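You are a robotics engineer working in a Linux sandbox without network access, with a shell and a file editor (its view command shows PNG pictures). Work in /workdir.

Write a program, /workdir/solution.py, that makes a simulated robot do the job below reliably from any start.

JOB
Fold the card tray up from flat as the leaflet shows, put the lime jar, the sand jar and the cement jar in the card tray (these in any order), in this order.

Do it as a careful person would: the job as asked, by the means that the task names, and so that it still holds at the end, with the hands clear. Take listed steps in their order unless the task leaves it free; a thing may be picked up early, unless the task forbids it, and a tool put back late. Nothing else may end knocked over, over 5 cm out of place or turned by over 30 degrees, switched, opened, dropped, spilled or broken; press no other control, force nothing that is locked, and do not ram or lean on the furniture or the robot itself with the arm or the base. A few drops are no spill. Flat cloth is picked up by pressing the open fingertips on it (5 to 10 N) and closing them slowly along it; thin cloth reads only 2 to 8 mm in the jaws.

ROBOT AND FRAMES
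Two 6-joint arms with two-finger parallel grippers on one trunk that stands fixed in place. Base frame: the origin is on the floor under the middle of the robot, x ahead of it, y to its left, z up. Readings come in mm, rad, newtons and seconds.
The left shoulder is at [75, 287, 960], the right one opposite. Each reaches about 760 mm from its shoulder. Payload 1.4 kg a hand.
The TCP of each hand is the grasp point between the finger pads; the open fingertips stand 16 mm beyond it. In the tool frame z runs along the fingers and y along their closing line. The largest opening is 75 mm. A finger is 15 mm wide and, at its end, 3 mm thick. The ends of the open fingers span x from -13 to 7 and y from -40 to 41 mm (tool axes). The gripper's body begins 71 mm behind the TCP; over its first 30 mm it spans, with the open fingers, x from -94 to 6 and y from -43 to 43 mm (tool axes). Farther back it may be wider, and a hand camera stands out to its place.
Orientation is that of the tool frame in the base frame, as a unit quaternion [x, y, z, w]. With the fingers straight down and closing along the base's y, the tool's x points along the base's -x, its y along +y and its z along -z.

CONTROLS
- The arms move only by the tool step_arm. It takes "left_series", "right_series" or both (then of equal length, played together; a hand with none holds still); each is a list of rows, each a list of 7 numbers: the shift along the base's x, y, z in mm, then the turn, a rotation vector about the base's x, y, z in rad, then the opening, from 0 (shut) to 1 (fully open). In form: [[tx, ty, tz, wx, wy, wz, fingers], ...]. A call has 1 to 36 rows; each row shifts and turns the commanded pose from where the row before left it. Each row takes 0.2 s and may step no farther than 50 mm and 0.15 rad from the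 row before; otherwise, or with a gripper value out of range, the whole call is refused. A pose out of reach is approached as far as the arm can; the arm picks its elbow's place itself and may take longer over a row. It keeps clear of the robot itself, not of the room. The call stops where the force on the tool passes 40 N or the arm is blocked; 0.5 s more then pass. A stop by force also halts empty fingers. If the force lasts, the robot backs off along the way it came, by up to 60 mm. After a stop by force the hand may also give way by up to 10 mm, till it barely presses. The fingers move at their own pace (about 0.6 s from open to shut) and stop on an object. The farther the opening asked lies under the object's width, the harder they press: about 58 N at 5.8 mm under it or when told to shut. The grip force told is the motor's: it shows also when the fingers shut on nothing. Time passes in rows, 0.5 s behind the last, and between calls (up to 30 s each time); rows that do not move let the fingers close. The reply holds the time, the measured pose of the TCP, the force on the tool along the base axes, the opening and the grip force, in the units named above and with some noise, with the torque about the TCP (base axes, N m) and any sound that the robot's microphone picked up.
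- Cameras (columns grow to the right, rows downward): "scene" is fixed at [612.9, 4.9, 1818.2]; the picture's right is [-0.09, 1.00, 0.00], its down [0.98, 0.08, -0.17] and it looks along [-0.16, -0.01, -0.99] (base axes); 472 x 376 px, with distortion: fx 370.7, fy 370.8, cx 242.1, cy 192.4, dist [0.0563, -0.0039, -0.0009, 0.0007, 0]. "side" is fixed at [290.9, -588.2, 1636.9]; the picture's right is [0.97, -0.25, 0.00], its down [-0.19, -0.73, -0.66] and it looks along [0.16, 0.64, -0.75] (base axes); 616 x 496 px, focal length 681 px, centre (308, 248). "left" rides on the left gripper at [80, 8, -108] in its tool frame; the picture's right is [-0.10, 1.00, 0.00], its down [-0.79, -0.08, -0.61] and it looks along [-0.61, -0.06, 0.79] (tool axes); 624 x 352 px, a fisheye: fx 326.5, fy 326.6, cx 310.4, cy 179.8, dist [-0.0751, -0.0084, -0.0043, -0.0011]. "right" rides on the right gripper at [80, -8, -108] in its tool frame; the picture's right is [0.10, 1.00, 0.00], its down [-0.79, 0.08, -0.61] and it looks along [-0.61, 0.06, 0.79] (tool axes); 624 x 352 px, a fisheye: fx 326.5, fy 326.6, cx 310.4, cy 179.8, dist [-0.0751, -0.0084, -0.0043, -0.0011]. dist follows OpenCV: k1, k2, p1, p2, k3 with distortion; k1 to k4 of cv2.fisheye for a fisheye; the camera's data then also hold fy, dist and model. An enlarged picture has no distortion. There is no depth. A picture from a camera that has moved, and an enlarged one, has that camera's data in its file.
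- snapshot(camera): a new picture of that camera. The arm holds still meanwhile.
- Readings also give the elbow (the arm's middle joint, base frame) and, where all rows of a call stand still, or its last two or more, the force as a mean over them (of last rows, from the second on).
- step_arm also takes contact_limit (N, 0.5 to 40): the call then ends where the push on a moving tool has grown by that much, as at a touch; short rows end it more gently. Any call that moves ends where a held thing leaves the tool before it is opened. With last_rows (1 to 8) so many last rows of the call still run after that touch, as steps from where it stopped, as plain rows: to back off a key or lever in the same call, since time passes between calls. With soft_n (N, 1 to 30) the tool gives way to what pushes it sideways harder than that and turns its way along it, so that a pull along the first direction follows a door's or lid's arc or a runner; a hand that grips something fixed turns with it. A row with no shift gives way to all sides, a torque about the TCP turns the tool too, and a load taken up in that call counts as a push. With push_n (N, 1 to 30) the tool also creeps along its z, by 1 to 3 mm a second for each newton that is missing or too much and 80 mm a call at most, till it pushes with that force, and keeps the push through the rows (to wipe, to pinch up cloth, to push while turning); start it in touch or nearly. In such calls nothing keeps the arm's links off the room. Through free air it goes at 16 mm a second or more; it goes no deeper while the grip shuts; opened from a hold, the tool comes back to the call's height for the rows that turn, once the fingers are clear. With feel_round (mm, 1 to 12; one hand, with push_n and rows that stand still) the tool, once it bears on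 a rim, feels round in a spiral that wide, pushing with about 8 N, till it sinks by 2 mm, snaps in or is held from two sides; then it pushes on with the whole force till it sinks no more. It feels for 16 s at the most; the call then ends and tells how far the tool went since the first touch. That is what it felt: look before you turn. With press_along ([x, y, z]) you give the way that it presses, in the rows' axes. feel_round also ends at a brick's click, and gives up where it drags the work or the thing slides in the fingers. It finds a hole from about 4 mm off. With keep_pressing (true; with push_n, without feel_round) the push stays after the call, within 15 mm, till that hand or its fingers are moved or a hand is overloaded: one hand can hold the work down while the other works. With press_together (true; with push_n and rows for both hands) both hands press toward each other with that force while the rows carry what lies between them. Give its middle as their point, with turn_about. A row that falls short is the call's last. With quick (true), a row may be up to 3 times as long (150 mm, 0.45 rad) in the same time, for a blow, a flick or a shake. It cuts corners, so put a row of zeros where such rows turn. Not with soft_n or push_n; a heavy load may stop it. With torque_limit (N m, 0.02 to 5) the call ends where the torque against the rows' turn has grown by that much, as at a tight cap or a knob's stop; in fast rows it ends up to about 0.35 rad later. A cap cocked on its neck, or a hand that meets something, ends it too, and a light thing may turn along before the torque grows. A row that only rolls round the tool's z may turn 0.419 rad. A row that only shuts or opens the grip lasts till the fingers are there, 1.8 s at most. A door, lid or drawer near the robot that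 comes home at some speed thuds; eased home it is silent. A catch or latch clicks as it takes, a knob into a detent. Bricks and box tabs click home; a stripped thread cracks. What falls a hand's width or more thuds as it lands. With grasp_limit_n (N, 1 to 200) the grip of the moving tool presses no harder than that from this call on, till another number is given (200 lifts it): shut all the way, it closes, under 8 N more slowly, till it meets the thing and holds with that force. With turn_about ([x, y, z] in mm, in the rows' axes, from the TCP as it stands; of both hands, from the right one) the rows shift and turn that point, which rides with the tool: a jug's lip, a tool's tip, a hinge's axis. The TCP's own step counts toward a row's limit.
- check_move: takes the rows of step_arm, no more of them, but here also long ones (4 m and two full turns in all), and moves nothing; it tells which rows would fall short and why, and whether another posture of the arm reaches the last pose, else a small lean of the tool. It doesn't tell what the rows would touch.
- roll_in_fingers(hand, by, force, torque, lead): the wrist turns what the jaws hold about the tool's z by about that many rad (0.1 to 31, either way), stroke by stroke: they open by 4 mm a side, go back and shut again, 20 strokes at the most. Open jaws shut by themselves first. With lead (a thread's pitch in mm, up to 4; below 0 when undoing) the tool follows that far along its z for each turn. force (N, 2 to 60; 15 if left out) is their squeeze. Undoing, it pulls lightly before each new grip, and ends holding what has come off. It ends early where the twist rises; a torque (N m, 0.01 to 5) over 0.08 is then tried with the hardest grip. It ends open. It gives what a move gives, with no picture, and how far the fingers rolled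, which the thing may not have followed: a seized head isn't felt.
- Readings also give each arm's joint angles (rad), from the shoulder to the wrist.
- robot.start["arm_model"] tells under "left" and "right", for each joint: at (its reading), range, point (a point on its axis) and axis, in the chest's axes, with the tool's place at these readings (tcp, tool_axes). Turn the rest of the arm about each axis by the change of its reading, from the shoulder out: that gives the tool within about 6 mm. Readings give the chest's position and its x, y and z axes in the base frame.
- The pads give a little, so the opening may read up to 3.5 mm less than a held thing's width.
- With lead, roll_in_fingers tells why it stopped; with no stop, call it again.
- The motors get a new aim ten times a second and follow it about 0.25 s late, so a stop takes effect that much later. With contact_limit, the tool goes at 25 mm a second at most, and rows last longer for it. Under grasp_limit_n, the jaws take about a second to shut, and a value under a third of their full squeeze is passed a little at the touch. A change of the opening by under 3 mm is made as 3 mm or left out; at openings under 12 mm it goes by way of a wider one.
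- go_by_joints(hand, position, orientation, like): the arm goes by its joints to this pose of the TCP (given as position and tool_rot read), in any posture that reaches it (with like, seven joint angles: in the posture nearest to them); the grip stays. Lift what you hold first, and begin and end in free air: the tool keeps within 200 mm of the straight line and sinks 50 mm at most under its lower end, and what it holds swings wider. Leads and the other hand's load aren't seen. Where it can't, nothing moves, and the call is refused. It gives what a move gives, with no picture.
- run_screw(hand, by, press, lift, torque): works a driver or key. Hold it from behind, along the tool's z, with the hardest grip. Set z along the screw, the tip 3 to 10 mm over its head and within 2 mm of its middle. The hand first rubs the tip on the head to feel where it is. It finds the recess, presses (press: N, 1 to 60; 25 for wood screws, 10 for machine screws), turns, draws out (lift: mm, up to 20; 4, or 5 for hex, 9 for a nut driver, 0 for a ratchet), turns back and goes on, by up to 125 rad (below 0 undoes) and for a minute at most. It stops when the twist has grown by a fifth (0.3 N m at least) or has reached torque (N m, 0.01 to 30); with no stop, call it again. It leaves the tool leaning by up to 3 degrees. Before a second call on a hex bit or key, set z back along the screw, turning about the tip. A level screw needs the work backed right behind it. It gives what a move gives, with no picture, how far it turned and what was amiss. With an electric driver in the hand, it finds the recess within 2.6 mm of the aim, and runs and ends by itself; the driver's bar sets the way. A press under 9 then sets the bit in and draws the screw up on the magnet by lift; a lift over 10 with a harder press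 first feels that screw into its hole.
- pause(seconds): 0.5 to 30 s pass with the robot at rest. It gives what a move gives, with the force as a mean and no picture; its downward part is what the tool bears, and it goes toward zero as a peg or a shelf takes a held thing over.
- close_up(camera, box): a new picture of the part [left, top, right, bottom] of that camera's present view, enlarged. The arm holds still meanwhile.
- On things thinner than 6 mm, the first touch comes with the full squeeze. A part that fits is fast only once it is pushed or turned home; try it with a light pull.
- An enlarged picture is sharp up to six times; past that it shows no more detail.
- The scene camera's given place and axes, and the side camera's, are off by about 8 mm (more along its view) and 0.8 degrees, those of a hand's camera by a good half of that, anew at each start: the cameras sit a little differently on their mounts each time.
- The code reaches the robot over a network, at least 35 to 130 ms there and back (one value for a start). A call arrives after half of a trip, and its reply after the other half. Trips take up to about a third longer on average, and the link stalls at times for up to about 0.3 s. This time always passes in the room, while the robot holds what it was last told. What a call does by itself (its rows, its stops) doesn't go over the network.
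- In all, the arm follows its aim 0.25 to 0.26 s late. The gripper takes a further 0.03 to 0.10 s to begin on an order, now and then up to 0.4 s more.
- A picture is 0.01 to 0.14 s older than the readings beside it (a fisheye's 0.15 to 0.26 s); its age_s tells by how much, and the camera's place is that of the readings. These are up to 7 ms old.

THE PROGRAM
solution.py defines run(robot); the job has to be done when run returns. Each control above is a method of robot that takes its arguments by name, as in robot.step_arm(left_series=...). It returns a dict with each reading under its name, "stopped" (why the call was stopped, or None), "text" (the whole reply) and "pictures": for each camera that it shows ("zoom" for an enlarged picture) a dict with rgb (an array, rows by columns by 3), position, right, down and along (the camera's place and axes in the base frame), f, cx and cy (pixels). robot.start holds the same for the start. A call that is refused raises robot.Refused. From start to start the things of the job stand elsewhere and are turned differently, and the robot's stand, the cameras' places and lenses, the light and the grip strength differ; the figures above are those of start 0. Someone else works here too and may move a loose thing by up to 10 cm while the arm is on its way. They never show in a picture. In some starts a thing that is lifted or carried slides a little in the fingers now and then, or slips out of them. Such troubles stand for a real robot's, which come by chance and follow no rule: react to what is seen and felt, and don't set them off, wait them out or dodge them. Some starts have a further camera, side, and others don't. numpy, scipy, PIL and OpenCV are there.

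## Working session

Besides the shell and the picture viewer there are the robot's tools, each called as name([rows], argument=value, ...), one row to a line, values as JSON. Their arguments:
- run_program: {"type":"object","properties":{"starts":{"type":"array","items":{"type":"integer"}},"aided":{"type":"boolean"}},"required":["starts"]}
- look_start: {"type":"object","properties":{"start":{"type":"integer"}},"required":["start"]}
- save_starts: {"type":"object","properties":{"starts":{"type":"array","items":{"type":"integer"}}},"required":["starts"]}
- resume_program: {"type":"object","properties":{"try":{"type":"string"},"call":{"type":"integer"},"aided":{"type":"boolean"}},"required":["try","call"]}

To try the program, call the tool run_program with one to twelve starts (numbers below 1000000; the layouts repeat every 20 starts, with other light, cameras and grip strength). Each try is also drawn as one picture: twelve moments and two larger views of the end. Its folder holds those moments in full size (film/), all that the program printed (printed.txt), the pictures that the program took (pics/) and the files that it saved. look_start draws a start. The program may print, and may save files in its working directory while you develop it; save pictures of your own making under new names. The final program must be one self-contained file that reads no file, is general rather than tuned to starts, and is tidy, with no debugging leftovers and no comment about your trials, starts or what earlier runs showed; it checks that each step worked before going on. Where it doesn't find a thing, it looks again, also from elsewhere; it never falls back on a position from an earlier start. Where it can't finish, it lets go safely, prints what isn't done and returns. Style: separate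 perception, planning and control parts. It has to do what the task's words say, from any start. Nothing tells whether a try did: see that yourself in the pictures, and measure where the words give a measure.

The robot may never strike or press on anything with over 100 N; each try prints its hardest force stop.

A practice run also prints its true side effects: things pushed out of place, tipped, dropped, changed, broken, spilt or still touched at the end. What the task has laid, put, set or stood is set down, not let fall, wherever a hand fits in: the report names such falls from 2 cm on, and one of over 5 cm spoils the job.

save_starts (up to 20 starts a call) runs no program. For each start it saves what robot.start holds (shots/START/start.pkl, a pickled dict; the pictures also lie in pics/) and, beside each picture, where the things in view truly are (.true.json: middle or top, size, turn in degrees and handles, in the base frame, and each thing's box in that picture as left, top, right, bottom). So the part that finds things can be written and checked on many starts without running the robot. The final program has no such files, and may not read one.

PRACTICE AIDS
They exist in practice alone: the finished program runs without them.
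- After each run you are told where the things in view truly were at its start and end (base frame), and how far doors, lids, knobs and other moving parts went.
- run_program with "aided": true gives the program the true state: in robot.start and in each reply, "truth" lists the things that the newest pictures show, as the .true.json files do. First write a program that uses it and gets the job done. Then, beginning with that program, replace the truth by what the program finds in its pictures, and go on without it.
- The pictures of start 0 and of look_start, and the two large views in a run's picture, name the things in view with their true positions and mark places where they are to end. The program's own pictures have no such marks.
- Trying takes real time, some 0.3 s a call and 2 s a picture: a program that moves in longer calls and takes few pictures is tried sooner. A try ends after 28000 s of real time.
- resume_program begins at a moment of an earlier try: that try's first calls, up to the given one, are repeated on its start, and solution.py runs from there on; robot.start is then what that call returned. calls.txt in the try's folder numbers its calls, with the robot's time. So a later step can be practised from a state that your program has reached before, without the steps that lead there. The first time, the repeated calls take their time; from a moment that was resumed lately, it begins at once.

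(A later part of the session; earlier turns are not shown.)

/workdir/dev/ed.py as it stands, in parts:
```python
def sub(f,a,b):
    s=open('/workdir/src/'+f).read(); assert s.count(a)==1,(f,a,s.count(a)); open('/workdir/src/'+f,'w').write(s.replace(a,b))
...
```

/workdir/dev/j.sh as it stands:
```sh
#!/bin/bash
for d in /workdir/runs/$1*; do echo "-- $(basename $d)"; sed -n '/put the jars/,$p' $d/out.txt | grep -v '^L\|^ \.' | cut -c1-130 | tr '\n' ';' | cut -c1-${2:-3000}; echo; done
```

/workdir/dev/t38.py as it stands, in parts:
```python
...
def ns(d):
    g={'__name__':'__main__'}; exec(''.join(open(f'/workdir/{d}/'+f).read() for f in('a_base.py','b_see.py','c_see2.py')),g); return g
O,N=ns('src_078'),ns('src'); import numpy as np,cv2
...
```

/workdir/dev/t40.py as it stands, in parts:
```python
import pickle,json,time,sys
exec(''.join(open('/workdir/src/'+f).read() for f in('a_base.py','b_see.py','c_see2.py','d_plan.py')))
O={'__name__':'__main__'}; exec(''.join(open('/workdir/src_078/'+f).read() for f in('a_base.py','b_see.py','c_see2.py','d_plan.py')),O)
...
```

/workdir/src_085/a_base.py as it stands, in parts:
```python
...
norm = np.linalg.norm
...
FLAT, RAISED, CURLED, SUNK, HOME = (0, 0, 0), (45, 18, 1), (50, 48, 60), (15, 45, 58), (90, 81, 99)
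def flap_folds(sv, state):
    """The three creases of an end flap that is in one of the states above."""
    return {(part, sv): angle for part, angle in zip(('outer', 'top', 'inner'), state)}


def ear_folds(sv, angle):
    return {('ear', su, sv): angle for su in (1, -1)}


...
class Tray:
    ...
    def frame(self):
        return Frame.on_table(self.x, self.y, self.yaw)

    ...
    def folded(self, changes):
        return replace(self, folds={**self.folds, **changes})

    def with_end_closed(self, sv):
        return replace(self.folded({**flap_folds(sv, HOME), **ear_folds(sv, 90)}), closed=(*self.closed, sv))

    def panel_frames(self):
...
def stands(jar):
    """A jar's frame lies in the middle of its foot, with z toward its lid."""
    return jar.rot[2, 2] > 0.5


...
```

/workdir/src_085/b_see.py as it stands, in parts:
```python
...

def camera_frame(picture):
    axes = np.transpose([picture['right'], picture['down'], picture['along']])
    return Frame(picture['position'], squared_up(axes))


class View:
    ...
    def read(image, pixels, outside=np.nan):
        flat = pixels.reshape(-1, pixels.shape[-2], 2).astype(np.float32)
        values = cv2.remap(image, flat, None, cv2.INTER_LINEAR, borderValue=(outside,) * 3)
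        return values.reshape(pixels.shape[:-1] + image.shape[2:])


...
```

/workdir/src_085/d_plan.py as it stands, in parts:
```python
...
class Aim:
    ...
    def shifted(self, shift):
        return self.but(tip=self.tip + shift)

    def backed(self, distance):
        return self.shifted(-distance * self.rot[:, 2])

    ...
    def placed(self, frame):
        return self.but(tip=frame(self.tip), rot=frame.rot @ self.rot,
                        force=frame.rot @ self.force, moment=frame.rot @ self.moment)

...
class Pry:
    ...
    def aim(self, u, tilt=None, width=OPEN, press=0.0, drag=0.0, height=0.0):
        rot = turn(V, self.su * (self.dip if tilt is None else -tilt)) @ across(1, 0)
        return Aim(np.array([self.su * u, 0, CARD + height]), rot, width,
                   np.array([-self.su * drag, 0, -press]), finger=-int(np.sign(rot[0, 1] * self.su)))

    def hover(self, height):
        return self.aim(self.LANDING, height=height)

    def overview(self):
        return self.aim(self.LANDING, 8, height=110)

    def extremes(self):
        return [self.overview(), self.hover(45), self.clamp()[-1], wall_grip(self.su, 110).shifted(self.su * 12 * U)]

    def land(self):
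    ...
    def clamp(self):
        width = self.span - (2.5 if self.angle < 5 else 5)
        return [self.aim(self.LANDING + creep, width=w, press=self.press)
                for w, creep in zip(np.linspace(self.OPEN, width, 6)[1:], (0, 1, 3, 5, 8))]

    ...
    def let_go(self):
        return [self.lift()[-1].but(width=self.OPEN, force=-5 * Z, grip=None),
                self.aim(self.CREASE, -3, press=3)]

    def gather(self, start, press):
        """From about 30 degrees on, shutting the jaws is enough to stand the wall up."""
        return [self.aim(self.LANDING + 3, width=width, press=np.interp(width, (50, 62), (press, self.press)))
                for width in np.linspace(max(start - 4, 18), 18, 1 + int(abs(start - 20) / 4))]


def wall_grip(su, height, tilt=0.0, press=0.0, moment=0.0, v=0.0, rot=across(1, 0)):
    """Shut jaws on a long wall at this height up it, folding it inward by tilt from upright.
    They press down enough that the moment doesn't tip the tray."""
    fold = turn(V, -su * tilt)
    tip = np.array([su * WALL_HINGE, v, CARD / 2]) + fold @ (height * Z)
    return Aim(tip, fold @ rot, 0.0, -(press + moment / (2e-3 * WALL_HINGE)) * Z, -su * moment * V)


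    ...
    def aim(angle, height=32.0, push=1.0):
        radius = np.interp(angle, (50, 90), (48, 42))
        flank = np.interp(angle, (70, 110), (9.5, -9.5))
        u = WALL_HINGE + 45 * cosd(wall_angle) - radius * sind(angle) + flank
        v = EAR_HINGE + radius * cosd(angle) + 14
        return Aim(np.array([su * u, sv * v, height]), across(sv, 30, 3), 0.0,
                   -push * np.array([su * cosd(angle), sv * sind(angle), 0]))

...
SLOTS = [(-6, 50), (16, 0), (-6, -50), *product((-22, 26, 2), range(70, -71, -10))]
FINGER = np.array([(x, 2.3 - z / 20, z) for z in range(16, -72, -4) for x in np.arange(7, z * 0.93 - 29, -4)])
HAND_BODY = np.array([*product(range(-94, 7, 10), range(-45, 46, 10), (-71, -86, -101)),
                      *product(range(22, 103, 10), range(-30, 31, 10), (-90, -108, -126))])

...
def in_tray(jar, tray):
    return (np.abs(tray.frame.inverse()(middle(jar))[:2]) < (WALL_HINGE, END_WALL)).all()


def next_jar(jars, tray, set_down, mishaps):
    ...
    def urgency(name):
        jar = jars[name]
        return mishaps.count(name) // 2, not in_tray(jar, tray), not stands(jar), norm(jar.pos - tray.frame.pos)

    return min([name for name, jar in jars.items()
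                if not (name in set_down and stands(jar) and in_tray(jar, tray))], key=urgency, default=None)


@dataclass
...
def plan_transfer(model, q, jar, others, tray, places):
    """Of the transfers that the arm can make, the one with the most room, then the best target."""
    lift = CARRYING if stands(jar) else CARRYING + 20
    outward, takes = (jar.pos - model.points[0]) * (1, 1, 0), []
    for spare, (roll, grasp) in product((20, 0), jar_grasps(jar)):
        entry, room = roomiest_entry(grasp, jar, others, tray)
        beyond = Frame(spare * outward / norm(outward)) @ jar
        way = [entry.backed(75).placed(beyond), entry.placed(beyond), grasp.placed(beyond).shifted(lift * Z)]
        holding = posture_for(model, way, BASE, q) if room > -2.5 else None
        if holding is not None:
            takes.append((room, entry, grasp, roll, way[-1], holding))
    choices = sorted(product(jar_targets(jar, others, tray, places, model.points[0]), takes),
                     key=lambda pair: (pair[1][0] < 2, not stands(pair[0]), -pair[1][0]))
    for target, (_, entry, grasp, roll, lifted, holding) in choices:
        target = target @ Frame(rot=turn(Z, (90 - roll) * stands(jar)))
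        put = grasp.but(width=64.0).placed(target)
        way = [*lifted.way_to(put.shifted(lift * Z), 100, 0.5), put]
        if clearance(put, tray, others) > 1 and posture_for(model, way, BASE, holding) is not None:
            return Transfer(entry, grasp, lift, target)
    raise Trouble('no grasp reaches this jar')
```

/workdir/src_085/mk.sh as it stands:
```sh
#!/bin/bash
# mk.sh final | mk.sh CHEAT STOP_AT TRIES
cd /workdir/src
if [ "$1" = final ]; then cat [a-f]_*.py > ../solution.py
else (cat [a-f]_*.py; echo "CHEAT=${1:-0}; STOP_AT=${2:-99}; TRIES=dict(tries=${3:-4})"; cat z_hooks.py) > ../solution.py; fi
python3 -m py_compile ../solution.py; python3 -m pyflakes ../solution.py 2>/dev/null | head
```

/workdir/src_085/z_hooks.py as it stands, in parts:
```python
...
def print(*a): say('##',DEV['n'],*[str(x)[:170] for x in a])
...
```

```bash
cd /workdir && cat src/e_ctl.py
```

```text
# ======================================================================================
# Control: the arms and the cameras
# ======================================================================================

NO_GRIP_LIMIT = 200


class Stopped(Trouble):
    """The robot ended a move early."""


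class Link:
    """Calls to the robot, and the newest of its readings."""

    def __init__(self, robot):
        self.robot, self.readings, self.clicks = robot, dict(robot.start), 0

    def call(self, control, **arguments):
        try:
            reply = getattr(self.robot, control)(**arguments)
        except self.robot.Refused as refusal:
            raise Trouble(f'{control} was refused: {refusal}') from refusal
        self.readings.update(reply)
        heard = [line for line in reply['text'].splitlines() if line.startswith('heard')]
        self.clicks += sum(line.count('click') for line in heard)
        return reply


class Arm:
    """Moves one hand through aims. The joints are soft, so a force is made by commanding the
    pose that lies as far beyond the aim as the joints give under that force."""

    def __init__(self, link, sv):
        self.link, self.sv, self.name = link, sv, HAND_AT[sv]
        self.model, self.other = ArmModel(link.robot.start, self.name), None
        self.command, self.opening = self.model.chain(self.joints)[0], self.width
        self.drop_aim()

    @property
    def joints(self):
        return np.array(self.link.readings[self.name + '_joint angles'])[self.model.JOINTS]

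    @property
    def width(self):
        return self.link.readings[self.name + '_width']

    @property
    def grip_force(self):
        return self.link.readings[self.name + '_finger_force']

    @property
    def tool(self):
        return self.model.true_tool(self.joints - self.model.FLEX * self.torques)

    @property
    def holds_card(self):
        return 1.2 < self.width < 2 * CARD

    @property
    def holds_jar(self):
        return abs(self.width - 2 * JAR_RADIUS) < 7 and self.grip_force > 8

    def drop_aim(self):
        """The next move starts from where the hand is, whatever it was aiming at."""
        self.q, self.heading, self.torques = self.joints, np.zeros(6), np.zeros(6)
        self.aim = Aim(self.tool((-1, 0, 16)), self.tool.rot, self.width)
        if self.opening == 0 and self.width < 8:
            self.aim = self.aim.but(width=0.0)

    def can_reach(self, frame, aims):
        return posture_for(self.model, aims, frame, self.q) is not None

    def move(self, frame, aims, step=35.0, turn_step=0.13, hold=0, **options):
        model, plan = self.model, []
        aim, q, heading = self.aim, self.q, self.heading
        for goal in aims:
            for aim in aim.way_to(goal.placed(frame), step, turn_step):
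                last_q, (q, _) = q, model.solve(aim.tool, q)
                heading = np.clip(heading + (q - last_q) / np.radians(0.2), -1, 1)
                tool, points, axes = model.chain(q)
                torques = np.cross(axes, tool(aim.offset) - points) @ aim.force / 1000 + axes @ aim.moment
                give = torques / model.STIFFNESS + model.FLEX * torques + model.STICKING * heading
                plan.append((model.chain(q + give)[0], aim.width if aim.grip is None else aim.grip))
        self.aim, self.q, self.heading, self.torques = aim, q, heading, torques
        self.play(plan + plan[-1:] * hold, **options)

    def play(self, plan, holding=False, **options):
        """Sends (command, opening) pairs. Card that glides out of the jaws ends a call like a
        dropped thing; unless it is meant to be holding on, the move goes on from there."""
        while plan:
            rows, reached = [], []
            for number, (command, opening) in enumerate(plan):
                shift = command.pos - self.command.pos
                twist = rotation_vector(command.rot @ self.command.rot.T)
                parts = int(np.ceil(max(1e-9, norm(shift) / 49, norm(twist) / 0.149)))
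                if len(rows) + parts > 36:
                    break
                row = [*shift / parts, *twist / parts, np.clip(opening / FULLY_OPEN, 0, 1)]
                rows += [[float(value) for value in row]] * parts
                reached += [number + 1] * parts
                self.command, self.opening = command, opening
            reply = self.link.call('step_arm', **{self.name + '_series': rows}, **options)
            glided = re.search(r'row (\d+).*left the tool', reply['stopped'] or '')
            short = 'out of reach' in reply['text']
            for arm in (self, self.other) if reply['stopped'] else (self,) * short:
                arm.command = arm.model.chain(arm.joints)[0]
            if glided and not holding:
                reached = reached[:int(glided[1])]
                self.other.press_again()
            elif reply['stopped'] or short:
                self.drop_aim()
                raise Stopped(reply['stopped'] or f'the {self.name} arm fell short')
            plan = plan[reached[-1]:]

    def push(self, frame, aims, **options):
        """A move that may as well end early, where the card resists too much."""
        try:
            self.move(frame, aims, **options)
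        except Stopped:
            self.other.press_again()

    def press_again(self):
        """A stop of either hand takes both commands back to where the hands are."""
        aim, self.aim = self.aim, self.aim.but(force=NOTHING)
        if aim.force.any():
            self.move(BASE, [aim])

    def hover(self, frame, aims, **options):
        """Moves through free air and comes to rest; the next move makes up for the sag there."""
        try:
            self.move(frame, aims, **options)
        except Stopped:
            if options.get('holding'):
                raise
            self.other.press_again()
            self.move(frame, aims[-1:], **{**options, 'step': 10})
        for _ in range(5):
            before = self.joints
            self.link.call('pause', seconds=0.5)
            if np.abs(self.joints - before).max() < 0.004:
                break
        self.command = self.model.chain(self.joints + self.model.STICKING * self.heading)[0]

    def set_jaws(self, width, rows=3, **options):
        self.aim = self.aim.for_finger(0).but(width=width, grip=None)
        self.play([(self.command, width)] * rows, **options)

    def rise(self):
        """Straight up till it is clear of the tray, then up and a little toward its shoulder."""
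        height = self.aim.tip[2] - TABLE
        if height < 120:
            clear = self.aim.shifted(max(0, 85 - height) * Z)
            home = (self.model.points[0] - clear.tip) * (1, 1, 0)
            pull = np.clip(norm(home) - 380, 0, 40) * home / norm(home)
            self.hover(BASE, [clear, clear.shifted(pull + (TABLE + 125 - clear.tip[2]) * Z)], step=20)

    def withdraw(self):
        """Opens and rises from wherever it is, whatever it was pressing with."""
        opening = np.clip(self.width + 20, 40, FULLY_OPEN)
        for _ in range(3):
            self.drop_aim()
            try:
                self.move(BASE, [self.aim.but(width=opening)], hold=3, grasp_limit_n=NO_GRIP_LIMIT)
                return self.rise()
            except Trouble:
                continue

    def park(self):
        if norm(self.aim.tip - park_aim(self.sv).tip) > 1:
            self.rise()
            self.hover(BASE, [park_aim(self.sv)], step=45)


class Cameras:
    def __init__(self, link):
        self.link, self.correction = link, Frame()
        self.scene = View(link.robot.start['pictures']['scene'])

    def in_hand(self, arm):
        picture = self.link.call('snapshot', camera=arm.name)['pictures'][arm.name]
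        return View(picture, arm.tool @ arm.model.true_mount())

    def overhead(self, x=None, y=None, span=None):
        """The scene camera's whole view, or a close-up of span mm round (x, y)."""
        if span is None:
            picture = self.link.call('snapshot', camera='scene')['pictures']['scene']
        else:
            ring = [(x + span * cosd(a), y + span * sind(a), TABLE + 30) for a in range(0, 360, 30)]
            pixels = np.clip(self.scene.pixels(ring), 0, self.scene.grey.shape[::-1])
            box = [int(edge) for edge in (*pixels.min(0), *pixels.max(0))]
            picture = self.link.call('close_up', camera='scene', box=box)['pictures']['zoom']
        return View(picture, self.correction @ camera_frame(picture))
```

```bash
cd /workdir && cat src/f_job.py; bash dev/j.sh 086 | sed -n '/start134/,/start135/p' | cut -c1-260 | head -60
```

```text
# ======================================================================================
# Control: the job
# ======================================================================================

WALL_ANGLES, EAR_ANGLES, FLAP_ANGLES = range(0, 100, 5), range(-20, 100, 8), range(0, 95, 8)


class Job:
    def __init__(self, robot):
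        self.link = Link(robot)
        self.arms = {sv: Arm(self.link, sv) for sv in HAND_AT}
        self.left, self.right = self.arms[1], self.arms[-1]
        self.left.other, self.right.other = self.right, self.left
        self.cameras = Cameras(self.link)
        self.tray = self.bench = None
        self.holder = self.held_frame = self.held_wall = None
        self.doubts, self.set_down, self.mishaps = [], set(), []

    def steps(self):
        return [('find the blank', self.find_blank),
                ('calibrate the left arm', self.calibrate, self.left),
                ('calibrate the right arm', self.calibrate, self.right),
                ('survey the table', self.survey),
                ('fold up the back wall', self.fold_wall, 1),
                ('fold up the front wall', self.fold_wall, -1),
                ('make up the right end', self.make_end, -1),
                ('make up the left end', self.make_end, 1),
                ('put the jars in the tray', self.fill)]

    def attempt(self, title, step, *arguments, tries=4):
        for number in range(tries):
            try:
                if number:
                    self.start_afresh()
                step(*arguments)
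                return True
            except Trouble as trouble:
                print(f'{title}: {trouble}')
                self.let_go()
        return False

    def let_go(self):
        """Frees both hands, the one that holds the tray last."""
        for arm in sorted(self.arms.values(), key=lambda arm: arm is self.holder):
            arm.withdraw()
        if self.holder and not self.tray.closed:
            self.tray = self.tray.folded({self.held_wall: 75.0})
        self.holder = None

    def start_afresh(self):
        self.park()
        if self.tray:
            self.look_from_overhead()

    def park(self):
        for arm in self.arms.values():
            arm.park()

    # ---- looking

    def views_of_table(self, arm, *close_up):
        """The scene camera's view and, for as long as more are asked for, this hand's views."""
        yield self.cameras.overhead(*close_up)
        for aim in searching_aims(arm.sv):
            arm.rise()
            arm.hover(BASE, [aim])
            view = self.cameras.in_hand(arm)
            arm.park()
            yield view

    def find_blank(self):
        """Finds the blank, and from its known outline how the scene camera truly sits."""
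        self.park()
        for view in self.views_of_table(self.left):
            tray = search_place(view, Tray(380, 150), span=240, swing=30)
            view = self.cameras.overhead(tray.x, tray.y, 290)
            given, tray = view.frame, search_place(view, tray, span=32, swing=6)
            tray, edges = fit_edges(view, tray, (20, 20, 5), (8, 8, 12, 0.8, 0.8, 0.8))
            if len(edges.points) >= max(100, 0.6 * edges.looked_for):
                self.tray, self.cameras.correction = tray, view.frame @ given.inverse()
                return
        raise Trouble('the blank is not seen')

    def guesses(self):
        """The tray in each of the states that the last piece of work may have left it in."""
        return [self.tray.folded(folds) for folds in self.doubts] or [self.tray]

    def look_from_overhead(self):
        for view in self.views_of_table(self.left, self.tray.x, self.tray.y, 350):
            seen = find_tray(view, self.guesses(), 160, {})
            if seen is not None:
                self.tray = seen
                return
        raise Trouble('the tray is not seen')

    def glance(self, arm, creases):
        """The tray as this hand's camera shows it. A held one can't have gone far."""
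        seen = find_tray(self.cameras.in_hand(arm), self.guesses(), 12 if self.holder else 112, creases)
        if seen is None:
            raise Trouble(f'the {arm.name} camera does not see the tray')
        return seen

    def look(self, arm, aim, creases):
        """Looks from this aim, and follows the tray if it has been moved."""
        for _ in range(3):
            arm.hover(self.tray.frame, [aim])
            last, self.tray = self.tray, self.glance(arm, creases)
            if self.tray.distance_to(last) < 20:
                return
        raise Trouble('the tray does not lie still')

    def calibrate(self, arm):
        """Finds the arm's errors from its camera's views of the flat blank."""
        tray, model, views, sightings = self.tray, arm.model, [], []
        for aim in calibration_aims(model, arm.sv, tray, arm.q):
            try:
                arm.hover(tray.frame, [aim])
            except Trouble:
                continue
            view = self.cameras.in_hand(arm)
            views.append(view)
            view.frame = tray.frame @ search_place(view, tray, 64, 6).frame.inverse() @ view.frame
            _, edges = fit_edges(view, tray, (0, 0, 0), (20, 20, 20, 4, 4, 4), reaches=(20, 12, 6, 3, 3))
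            if len(edges.points) >= max(50, 0.7 * edges.looked_for):
                sightings.append(Sighting(view, edges.only(slice(0, None, 3)), arm.joints, arm.heading))
                if len(sightings) in (2, 5):
                    fit_arm(model, tray, sightings)
        arm.park()
        self.look_from_overhead()
        if len(sightings) < 6 or self.tray.distance_to(tray) > 5:
            model.errors = model.USUAL_ERRORS.copy()
            raise Trouble('too few views of the blank lying still')
        fingertips = find_fingertips(views, model)
        misfits = fit_arm(model, tray, sightings, fingertips)
        if misfits.max() > 2.5:
            del sightings[misfits.argmax()]
            if fit_arm(model, tray, sightings, fingertips).max() > 3.5:
                raise Trouble('the views of the blank do not agree')
        if arm is self.left:
            self.centre_on(model, [seen.q for seen in sightings])
        arm.drop_aim()

    def centre_on(self, model, postures):
        """On average an arm knows its hand's place better than the scene camera knows its own."""
        shift = np.mean([model.chain(q)[0].pos - model.true_tool(q).pos for q in postures], 0) * (1, 1, 0)
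        model.errors[3, :3] += shift
        self.cameras.correction = Frame(shift) @ self.cameras.correction
        self.tray = replace(self.tray, x=self.tray.x + shift[0], y=self.tray.y + shift[1])

    def find_jars(self):
        jars, near = {}, (420, -30)
        for view in self.views_of_table(self.right, *near, 330):
            for name in LID_COLOURS.keys() - jars.keys():
                jar = find_jar(view, name, near, 370)
                if jar:
                    jars[name] = jar
            if len(jars) == len(LID_COLOURS):
                return jars
        raise Trouble('not all the jars are seen')

    def survey(self):
        self.park()
        self.look_from_overhead()
        jars = self.find_jars()
        clutter = find_clutter(self.cameras.overhead(), self.tray, jars.values())
        self.bench = Bench(self.tray.x - WALL_HEIGHT, clutter, [jar.pos for jar in jars.values()])

    # ---- holding and moving the tray

    def take_wall(self, arm, su, grip):
        """Comes down over a raised long wall and shuts on it."""
        frame, sag = self.tray.frame, su * 24 * cosd(self.tray.fold('wall', su)) * U
        closing = [grip.but(width=62 * share, force=NOTHING, moment=NOTHING).shifted(sag * share)
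                   for share in (1, 0.85, 0.7, 0.55, 0.4, 0.25, 0.25, 0)]
        above = closing[0].shifted((75 - grip.tip[2]) * Z)
        arm.hover(frame, [above.shifted(35 * Z), above], grasp_limit_n=NO_GRIP_LIMIT)
        arm.move(frame, [closing[0].shifted(18 * Z)])
        arm.move(frame, closing, step=6, hold=3)
        self.holder, self.held_frame, self.held_wall = arm, frame, ('wall', su)
        self.check_hold()
        self.tray = self.tray.folded({self.held_wall: 90.0})

    def check_hold(self):
        if not self.holder.holds_card:
            raise Trouble('the wall is not between the fingers')

    def carry(self, x, y):
        """The holding hand slides the tray to (x, y) and squares it."""
        grip = self.holder.aim.placed(self.held_frame.inverse()).but(force=NOTHING, moment=NOTHING)
        self.holder.move(self.held_frame, [grip.shifted(Z)])
        self.tray = replace(self.tray, x=x, y=y, yaw=0.0)
        self.held_frame = self.tray.frame
        self.holder.move(self.held_frame, [grip.shifted(Z), grip], step=12, turn_step=0.04)
        self.check_hold()

    def release(self):
        arm, self.holder = self.holder, None
        arm.move(BASE, [arm.aim.but(force=NOTHING, moment=NOTHING)])
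        arm.set_jaws(50)
        arm.move(BASE, [arm.aim.shifted(100 * Z)])

    def slide_nearer(self):
        """Drags the blank under both fingertips, to bring its back wall well within reach."""
        def aim(height, press=0.0):
            return Aim(np.array([-20, 0, CARD + height]), across(1, 0, 8), 60.0, -press * Z)

        arm = self.left
        x, y = self.bench.spot(min(395, self.tray.x), max(self.tray.y, 165), jar_gap=305, overhang=12)
        way = np.array([x - self.tray.x, y - self.tray.y, 0])
        if norm(way) < 10:
            return False
        arm.hover(self.tray.frame, [aim(60), aim(22), aim(14)])
        arm.move(self.tray.frame, [aim(4), aim(0, 8)], step=5)
        self.tray = replace(self.tray, x=x, y=y)
        drag = aim(0).but(force=5.5 * way / norm(way) - 8 * Z)
        arm.move(self.tray.frame, [drag, aim(0), aim(12)], step=6)
        return True

    # ---- the long walls

    def fold_wall(self, su):
        arm, wall, height = self.left, ('wall', su), 24
        self.raise_wall(su)
        self.take_wall(arm, su, wall_grip(su, height))
        self.carry(*self.bench.spot(400, max(self.tray.y, 165), jar_gap=305))
        for top in range(64 if su > 0 else 44, 30, -2):
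            if arm.can_reach(self.held_frame, overfold_aims(su, height, top)):
                break
        arm.push(self.held_frame, overfold_aims(su, height, top), turn_step=0.05, hold=12)
        arm.move(self.held_frame, [wall_grip(su, height, top - 25, 3, 0.4), wall_grip(su, height, 0, 1)],
                 turn_step=0.08)
        self.release()
        self.tray = self.tray.folded({wall: 80.0, ('ear', su, 1): -5.0, ('ear', su, -1): -5.0})
        self.look(arm, look_aim(1), {wall: WALL_ANGLES})
        if self.tray.fold(*wall) < (78 if su > 0 else 62):
            raise Trouble('the wall springs back too far')

    def raise_wall(self, su):
        """Works a long wall up, a little more with each go, till it can be taken from above."""
        arm, wall, dip = self.left, ('wall', su), 3.3 - 0.7 * su
        for _ in range(14):
            self.look(arm, Pry(su).overview(), {wall: WALL_ANGLES} if wall in self.tray.folds else {})
            frame, pry = self.tray.frame, Pry(su, self.tray.fold(*wall), dip)
            if pry.angle > 48:
                return
            if su > 0 and not arm.can_reach(Frame(12 * U) @ frame, pry.extremes()) and self.slide_nearer():
                continue
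            arm.hover(frame, [pry.hover(45), pry.hover(14)], step=20, grasp_limit_n=NO_GRIP_LIMIT)
            self.tray = self.tray.folded({wall: pry.angle})
            try:
                arm.move(frame, pry.land(), step=5)
                if pry.angle > 28:
                    self.gather_wall(frame, pry)
                else:
                    dip = np.clip(dip + self.pry_wall(frame, pry), 0, 7)
            except Trouble as trouble:
                print(f'raising a wall: {trouble}')
                arm.withdraw()
        raise Trouble('the wall does not come up')

    def pry_wall(self, frame, pry):
        """Gives the change of dip to try next: the outer fingertip may have stuck on the table
        short of the wall's edge, or have passed over it."""
        def pinned_at():
            return abs(frame.inverse()(arm.tool(arm.aim.offset))[0])

        arm = self.left
        arm.move(frame, pry.clamp(), hold=2, grasp_limit_n=16)
        change = -1.3 if pinned_at() > pry.CREASE + 5 else 0.8
        if arm.grip_force > 5:
            arm.move(frame, pry.lift(), turn_step=0.04, hold=10, grasp_limit_n=15)
            change *= arm.grip_force < 3
            arm.move(frame, pry.let_go()[:1], hold=1, grasp_limit_n=NO_GRIP_LIMIT)
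            self.tray = self.tray.folded({('wall', pry.su): pry.angle + 13})
        arm.move(frame, pry.let_go()[1:], grasp_limit_n=NO_GRIP_LIMIT)
        arm.move(frame, [pry.aim(pinned_at(), height=9)])
        return change

    def gather_wall(self, frame, pry):
        arm, su = self.left, pry.su
        try:
            arm.move(frame, pry.gather(pry.OPEN, 6), grasp_limit_n=30)
        except Stopped:
            arm.move(frame, pry.gather(arm.width, 3), grasp_limit_n=30)
        arm.set_jaws(0, grasp_limit_n=30)
        if not 1.2 < arm.width < 8:
            raise Trouble('the wall slipped from the fingers')
        arm.move(frame, [wall_grip(su, 2, -4, 6), wall_grip(su, 2, 26, 4, 0.6)], turn_step=0.06, hold=5,
                 grasp_limit_n=30)
        loose = wall_grip(su, 2, -8, 3)
        arm.move(frame, [loose], turn_step=0.08)
        loose = loose.but(width=56.0, force=NOTHING).shifted(su * 14 * U + 4 * Z)
        arm.move(frame, [loose], step=5, hold=1, grasp_limit_n=NO_GRIP_LIMIT)
        arm.move(frame, [loose.shifted(70 * Z)])
        self.tray = self.tray.folded({('wall', su): 60.0})

    # ---- the ends

    def hold_front_wall(self, sv):
        arm = self.arms[-sv]
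        if self.holder is not arm:
            self.look(arm, look_aim(-sv), {})
            self.take_wall(arm, -1, hold_aim(sv))

    def make_end(self, sv):
        if sv in self.tray.closed:
            return
        worker = self.arms[sv]
        x, y = self.bench.spot(350, 130, 332) if sv < 0 else self.bench.spot(390, 60, 200)
        if norm((self.tray.x - x, self.tray.y - y)) > 20:
            self.hold_front_wall(-1)
            self.carry(x, y)
        if self.holder is worker:
            self.release()
            worker.park()
        self.hold_front_wall(sv)
        self.doubts = []  # the holding hand has seen the flap from across the tray, where its state shows
        slack = 0 if self.tray.closed else -6
        self.holder.move(self.held_frame, [hold_aim(sv, slack)])
        self.tray = self.tray.folded({('wall', -1): 90.0 + slack})
        flat = self.tray.fold('outer', sv) < 25 and self.tray.fold('inner', sv) < 35
        self.look(worker, look_aim(sv), {('ear', su, sv): EAR_ANGLES for su in (1, -1) if flat})
        if flat:
            for su in (1, -1):
                self.fold_ear(su, sv)
            self.raise_flap(sv, slack)
        self.close_end(sv)

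    def close_end(self, sv):
        worker = self.arms[sv]
        self.check_hold()
        self.holder.move(self.held_frame, [hold_aim(sv).but(moment=0.1 * V * (not self.tray.closed))])
        if not self.tray.closed:
            self.stroke(worker, *upright_aims(sv), step=6, hold=3)
        self.tray = self.tray.folded({('wall', 1): 87.0, ('wall', -1): 90.0})
        self.roll_flap(sv)
        worker.park()

    def stroke(self, arm, above, work, retreat, **options):
        arm.hover(self.tray.frame, above)
        arm.move(self.tray.frame, work, **options)
        arm.move(self.tray.frame, retreat, step=18)

    def fold_ear(self, su, sv):
        worker, ear = self.arms[sv], ('ear', su, sv)
        for _ in range(3):
            if self.tray.fold(*ear) > 62:
                return
            self.stroke(worker, *ear_aims(su, sv, self.tray.fold('wall', su)), step=8, hold=8)
            self.tray = self.tray.folded({ear: 78.0})
            self.look(worker, look_aim(sv), {ear: EAR_ANGLES})
        if self.tray.fold(*ear) <= 62:
            raise Trouble('an ear does not stay in')

    def raise_flap(self, sv, slack):
        """The holding hand lifts the tray, so that the other one gets a finger under the flap."""
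        worker, frame, loose = self.arms[sv], self.tray.frame, hold_aim(sv, slack, press=0)
        above, under = scoop_aims(sv)
        self.doubts = [flap_folds(sv, state) for state in (FLAT, RAISED)]
        self.holder.move(self.held_frame, [loose, loose.shifted(34 * Z)], step=6)
        worker.hover(frame, above)
        self.check_hold()
        worker.move(frame, under, step=4, hold=1)
        self.check_hold()
        self.holder.move(self.held_frame, [loose, hold_aim(sv, slack)], step=6)
        arc, retreat = raise_aims(sv)
        worker.move(frame, arc[:3], step=3)
        worker.move(frame, arc[3:], step=5, hold=5)
        worker.move(frame, retreat, step=15)
        self.tray, self.doubts = self.tray.folded({**ear_folds(sv, 83), **flap_folds(sv, RAISED)}), []
        self.look(worker, look_aim(sv).shifted(25 * Z), {('outer', sv): FLAP_ANGLES})
        if self.tray.fold('outer', sv) < 25:
            self.tray = self.tray.folded(flap_folds(sv, FLAT))
            raise Trouble('the end flap did not come up')

    def roll_flap(self, sv):
        """Rolls the inner wall down, pinches the end flat and presses its top till the tabs click."""
        worker, frame, clicks = self.arms[sv], self.tray.frame, self.link.clicks
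        above, roll = roll_aims(sv, self.tray)
        self.doubts = [flap_folds(sv, state) for state in (RAISED, CURLED, SUNK, HOME)]
        worker.hover(frame, above)
        worker.move(frame, roll, step=6)
        for gap in (8.7, 9.1, 8.7, 9.5, 8.3, 9.1, 8.7, 9.9, 8.0, 9.3, 8.7, 9.1):
            worker.push(frame, seat_aims(sv, gap), step=4, holding=True)
            worker.set_jaws(16)
            if self.link.clicks >= clicks + 2:
                break
            worker.move(frame, [along(sv, 0, END_WALL, 20, 0, 16.0)], hold=2)
        if self.link.clicks == clicks:
            raise Trouble('the tabs did not click')
        self.tray, self.doubts = self.tray.with_end_closed(sv), []
        worker.move(frame, [along(sv, 0, END_WALL, z, 0, 36.0) for z in (15, 15, 90)])

    # ---- the jars

    def fill(self):
        if self.holder:
            self.release()
        for _ in range(8):
            self.start_afresh()
            jars = self.find_jars()
            name = next_jar(jars, self.tray, self.set_down, self.mishaps)
            if name is None:
                return
            self.set_down.discard(name)
            try:
                self.move_jar(name, jars)
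                self.set_down.add(name)
            except Trouble as trouble:
                print(f'moving the {name} jar: {trouble}')
                self.mishaps.append(name)
                self.let_go()
        raise Trouble('not all the jars stand in the tray')

    def move_jar(self, name, jars):
        """The right hand moves the jar, while the left one watches that the tray stays put."""
        arm = self.right
        self.left.hover(self.tray.frame, [WATCH_AIM])
        jar, plan = self.take_jar(name, jars)
        grasp, target, lift = plan.grasp.holding, plan.target, plan.lift * Z
        try:
            arm.move(BASE, [grasp.placed(jar).shifted(lift)], step=15, holding=True)
            for _ in range(3):
                arm.hover(BASE, [grasp.placed(target).shifted(lift)], step=25, holding=True)
                seen = self.glance(self.left, {}) if stands(jar) else self.tray
                if seen.distance_to(self.tray) < 12:
                    break
                target, self.tray = seen.frame @ self.tray.frame.inverse() @ target, seen
            self.set_jar_down(grasp.placed(target), lift)
        except Trouble:
            if arm.holds_jar:
                back = grasp.placed(jar)
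                arm.move(BASE, [arm.aim.holding.shifted(lift + (back.tip - arm.aim.tip) * Z)])
                self.set_jar_down(back, lift)
            raise

    def take_jar(self, name, jars):
        """Closes in on the jar by the hand's camera and shuts on it; gives its frame and the plan."""
        arm, jar, nearing = self.right, jars[name], [75, 36]
        others = [at for other, at in jars.items() if other != name]
        for _ in range(5):
            if len(nearing) == 2:
                plan = plan_transfer(arm.model, arm.q, jar, others, self.tray, self.bench.jar_places)
                if not stands(jar):
                    arm.move(BASE, [plan.entry.backed(75).placed(jar).shifted(50 * Z)])
            arm.hover(jar, [plan.entry.backed(nearing.pop(0))], grasp_limit_n=NO_GRIP_LIMIT)
            last, jar = jar, find_jar_again(self.cameras.in_hand(arm), name, jar)
            if jar is None:
                raise Trouble('the hand does not see it')
            if norm(middle(jar) - middle(last)) > (20 if nearing else 6):
                arm.move(last, [plan.entry.backed(75)])
                nearing = [75, 36]
            elif not nearing:
                break
        else:
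            raise Trouble('it does not keep still')
        arm.move(jar, [plan.entry.backed(36), plan.entry], step=10)
        closing = [plan.grasp.but(width=width).shifted((plan.entry.tip - plan.grasp.tip) * share)
                   for width, share in ((58, 0.6), (50, 0.25), (40, 0))]
        arm.move(jar, [*closing, plan.grasp.holding], hold=2)
        self.check_jar()
        return jar, plan

    def check_jar(self):
        if not self.right.holds_jar:
            raise Trouble('it is not between the fingers')

    def set_jar_down(self, aim, lift):
        arm = self.right
        arm.hover(BASE, [aim.shifted(lift)], step=25, holding=True)
        arm.move(BASE, [aim.shifted(18 * Z)], step=15, holding=True)
        arm.move(BASE, [aim.shifted(-3 * Z)], step=4, hold=1, holding=True)
        self.check_jar()
        arm.set_jaws(64)
        arm.move(BASE, [aim.but(width=64.0, grip=None).shifted(70 * Z)], step=20)


def run(robot):
    job = Job(robot)
    steps = job.steps()
    for number, step in enumerate(steps):
        if not job.attempt(*step):
            print('Not done:', '; '.join(title for title, *_ in steps[number:]))
            return
    print('The tray is folded and holds the three jars.')
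-- 086_start134
== 367 put the jars in the tray t 664.3;P 379 [45,15,0,11] to [-6,50,3] ;J 382 lime [344,-219,774] [ 0.8  1.  -2.8] ;J 386 lime [344,-220,776] [ 1.2  0.  -1. ] ;P 409 [45,15,0,11] to [16,0,3] ;J 412 sand [425,-235,775] [ 0.2  0.1 -2.1] ;J 415 sand [425,-235,77

-- 086_start135
```

```bash
cd /workdir && cp -r src src_086 && cat > /tmp/e.py <<'EOF'
exec(open('dev/ed.py').read())
sub('a_base.py', """        return replace(self.folded({**flap_folds(sv, HOME), **ear_folds(sv, 90)}), closed=(*self.closed, sv))
""", """        tray = self.folded({**flap_folds(sv, HOME), **ear_folds(sv, 90)})
        return replace(tray, closed=(*self.closed, sv))
""")
sub('d_plan.py', """        return [self.overview(), self.hover(45), self.clamp()[-1], wall_grip(self.su, 110).shifted(self.su * 12 * U)]
""", """        over_wall = wall_grip(self.su, 110).shifted(self.su * 12 * U)
        return [self.overview(), self.hover(45), self.clamp()[-1], over_wall]
""")
sub('d_plan.py', """        return [self.aim(self.LANDING + 3, width=width, press=np.interp(width, (50, 62), (press, self.press)))
                for width in np.linspace(max(start - 4, 18), 18, 1 + int(abs(start - 20) / 4))]
""", """        widths = np.linspace(max(start - 4, 18), 18, 1 + int(abs(start - 20) / 4))
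        return [self.aim(self.LANDING + 3, width=width, press=force)
                for width, force in zip(widths, np.interp(widths, (50, 62), (press, self.press)))]
""")
sub('d_plan.py', """FINGER = np.array([(x, 2.3 - z / 20, z) for z in range(16, -72, -4) for x in np.arange(7, z * 0.93 - 29, -4)])
""", """FINGER = np.array([(x, 2.3 - z / 20, z) for z in range(16, -72, -4)
                   for x in np.arange(7, z * 0.93 - 29, -4)])
""")
sub('d_plan.py', """        jar = jars[name]
        return mishaps.count(name) // 2, not in_tray(jar, tray), not stands(jar), norm(jar.pos - tray.frame.pos)

    return min([name for name, jar in jars.items()
                if not (name in set_down and stands(jar) and in_tray(jar, tray))], key=urgency, default=None)
""", """        jar = jars[name]
        distance = norm(jar.pos - tray.frame.pos)
        return mishaps.count(name) // 2, not in_tray(jar, tray), not stands(jar), distance

    done = {name for name in set_down if stands(jars[name]) and in_tray(jars[name], tray)}
    return min([name for name in jars if name not in done], key=urgency, default=None)
""")
sub('d_plan.py', """        way = [entry.backed(75).placed(beyond), entry.placed(beyond), grasp.placed(beyond).shifted(lift * Z)]
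""", """        way = [entry.backed(75).placed(beyond), entry.placed(beyond),
               grasp.placed(beyond).shifted(lift * Z)]
""")
sub('f_job.py', """            except Trouble as trouble:
                print(f'{title}: {trouble}')
                self.let_go()
        return False
""", """            except (Trouble, *FAILED_FITS) as trouble:
                print(f'{title}: {trouble}')
                self.let_go()
        return False
""")
sub('b_see.py', """def camera_frame(picture):""", """FAILED_FITS = (ValueError, IndexError, cv2.error)


def camera_frame(picture):""")
EOF
cat dev/ed.py; python3 /tmp/e.py && bash src/mk.sh final && awk 'length>108{print FILENAME": "FNR": "$0}' solution.py; wc solution.py; diff -r src src_086 | head -80; grep -n -i -E "truth|open\(|pickle|\.json|debug|cheat|start [0-9]" solution.py
```

```text
def sub(f,a,b):
    s=open('/workdir/src/'+f).read(); assert s.count(a)==1,(f,a,s.count(a)); open('/workdir/src/'+f,'w').write(s.replace(a,b))
def between(f,a,z,b):
    s=open('/workdir/src/'+f).read(); assert s.count(a)==1,(f,a,s.count(a)); i=s.index(a); j=s.index(z,i+1) if z else len(s); open('/workdir/src/'+f,'w').write(s[:i]+b+s[j:])
 1746  9427 80604 solution.py
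diff -r src/a_base.py src_086/a_base.py
172,173c172
<         tray = self.folded({**flap_folds(sv, HOME), **ear_folds(sv, 90)})
<         return replace(tray, closed=(*self.closed, sv))
---
>         return replace(self.folded({**flap_folds(sv, HOME), **ear_folds(sv, 90)}), closed=(*self.closed, sv))
diff -r src/b_see.py src_086/b_see.py
5,7d4
< FAILED_FITS = (ValueError, IndexError, cv2.error)
< 
< 
diff -r src/d_plan.py src_086/d_plan.py
171,172c171
<         over_wall = wall_grip(self.su, 110).shifted(self.su * 12 * U)
<         return [self.overview(), self.hover(45), self.clamp()[-1], over_wall]
---
>         return [self.overview(), self.hover(45), self.clamp()[-1], wall_grip(self.su, 110).shifted(self.su * 12 * U)]
196,198c195,196
<         widths = np.linspace(max(start - 4, 18), 18, 1 + int(abs(start - 20) / 4))
<         return [self.aim(self.LANDING + 3, width=width, press=force)
<                 for width, force in zip(widths, np.interp(widths, (50, 62), (press, self.press)))]
---
>         return [self.aim(self.LANDING + 3, width=width, press=np.interp(width, (50, 62), (press, self.press)))
>                 for width in np.linspace(max(start - 4, 18), 18, 1 + int(abs(start - 20) / 4))]
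293,294c291
< FINGER = np.array([(x, 2.3 - z / 20, z) for z in range(16, -72, -4)
<                    for x in np.arange(7, z * 0.93 - 29, -4)])
---
> FINGER = np.array([(x, 2.3 - z / 20, z) for z in range(16, -72, -4) for x in np.arange(7, z * 0.93 - 29, -4)])
323,324c320
<         distance = norm(jar.pos - tray.frame.pos)
<         return mishaps.count(name) // 2, not in_tray(jar, tray), not stands(jar), distance
---
>         return mishaps.count(name) // 2, not in_tray(jar, tray), not stands(jar), norm(jar.pos - tray.frame.pos)
326,327c322,323
<     done = {name for name in set_down if stands(jars[name]) and in_tray(jars[name], tray)}
<     return min([name for name in jars if name not in done], key=urgency, default=None)
---
>     return min([name for name, jar in jars.items()
>                 if not (name in set_down and stands(jar) and in_tray(jar, tray))], key=urgency, default=None)
387,388c383
<         way = [entry.backed(75).placed(beyond), entry.placed(beyond),
<                grasp.placed(beyond).shifted(lift * Z)]
---
>         way = [entry.backed(75).placed(beyond), entry.placed(beyond), grasp.placed(beyond).shifted(lift * Z)]
diff -r src/f_job.py src_086/f_job.py
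37c37
<             except (Trouble, *FAILED_FITS) as trouble:
---
>             except Trouble as trouble:
```

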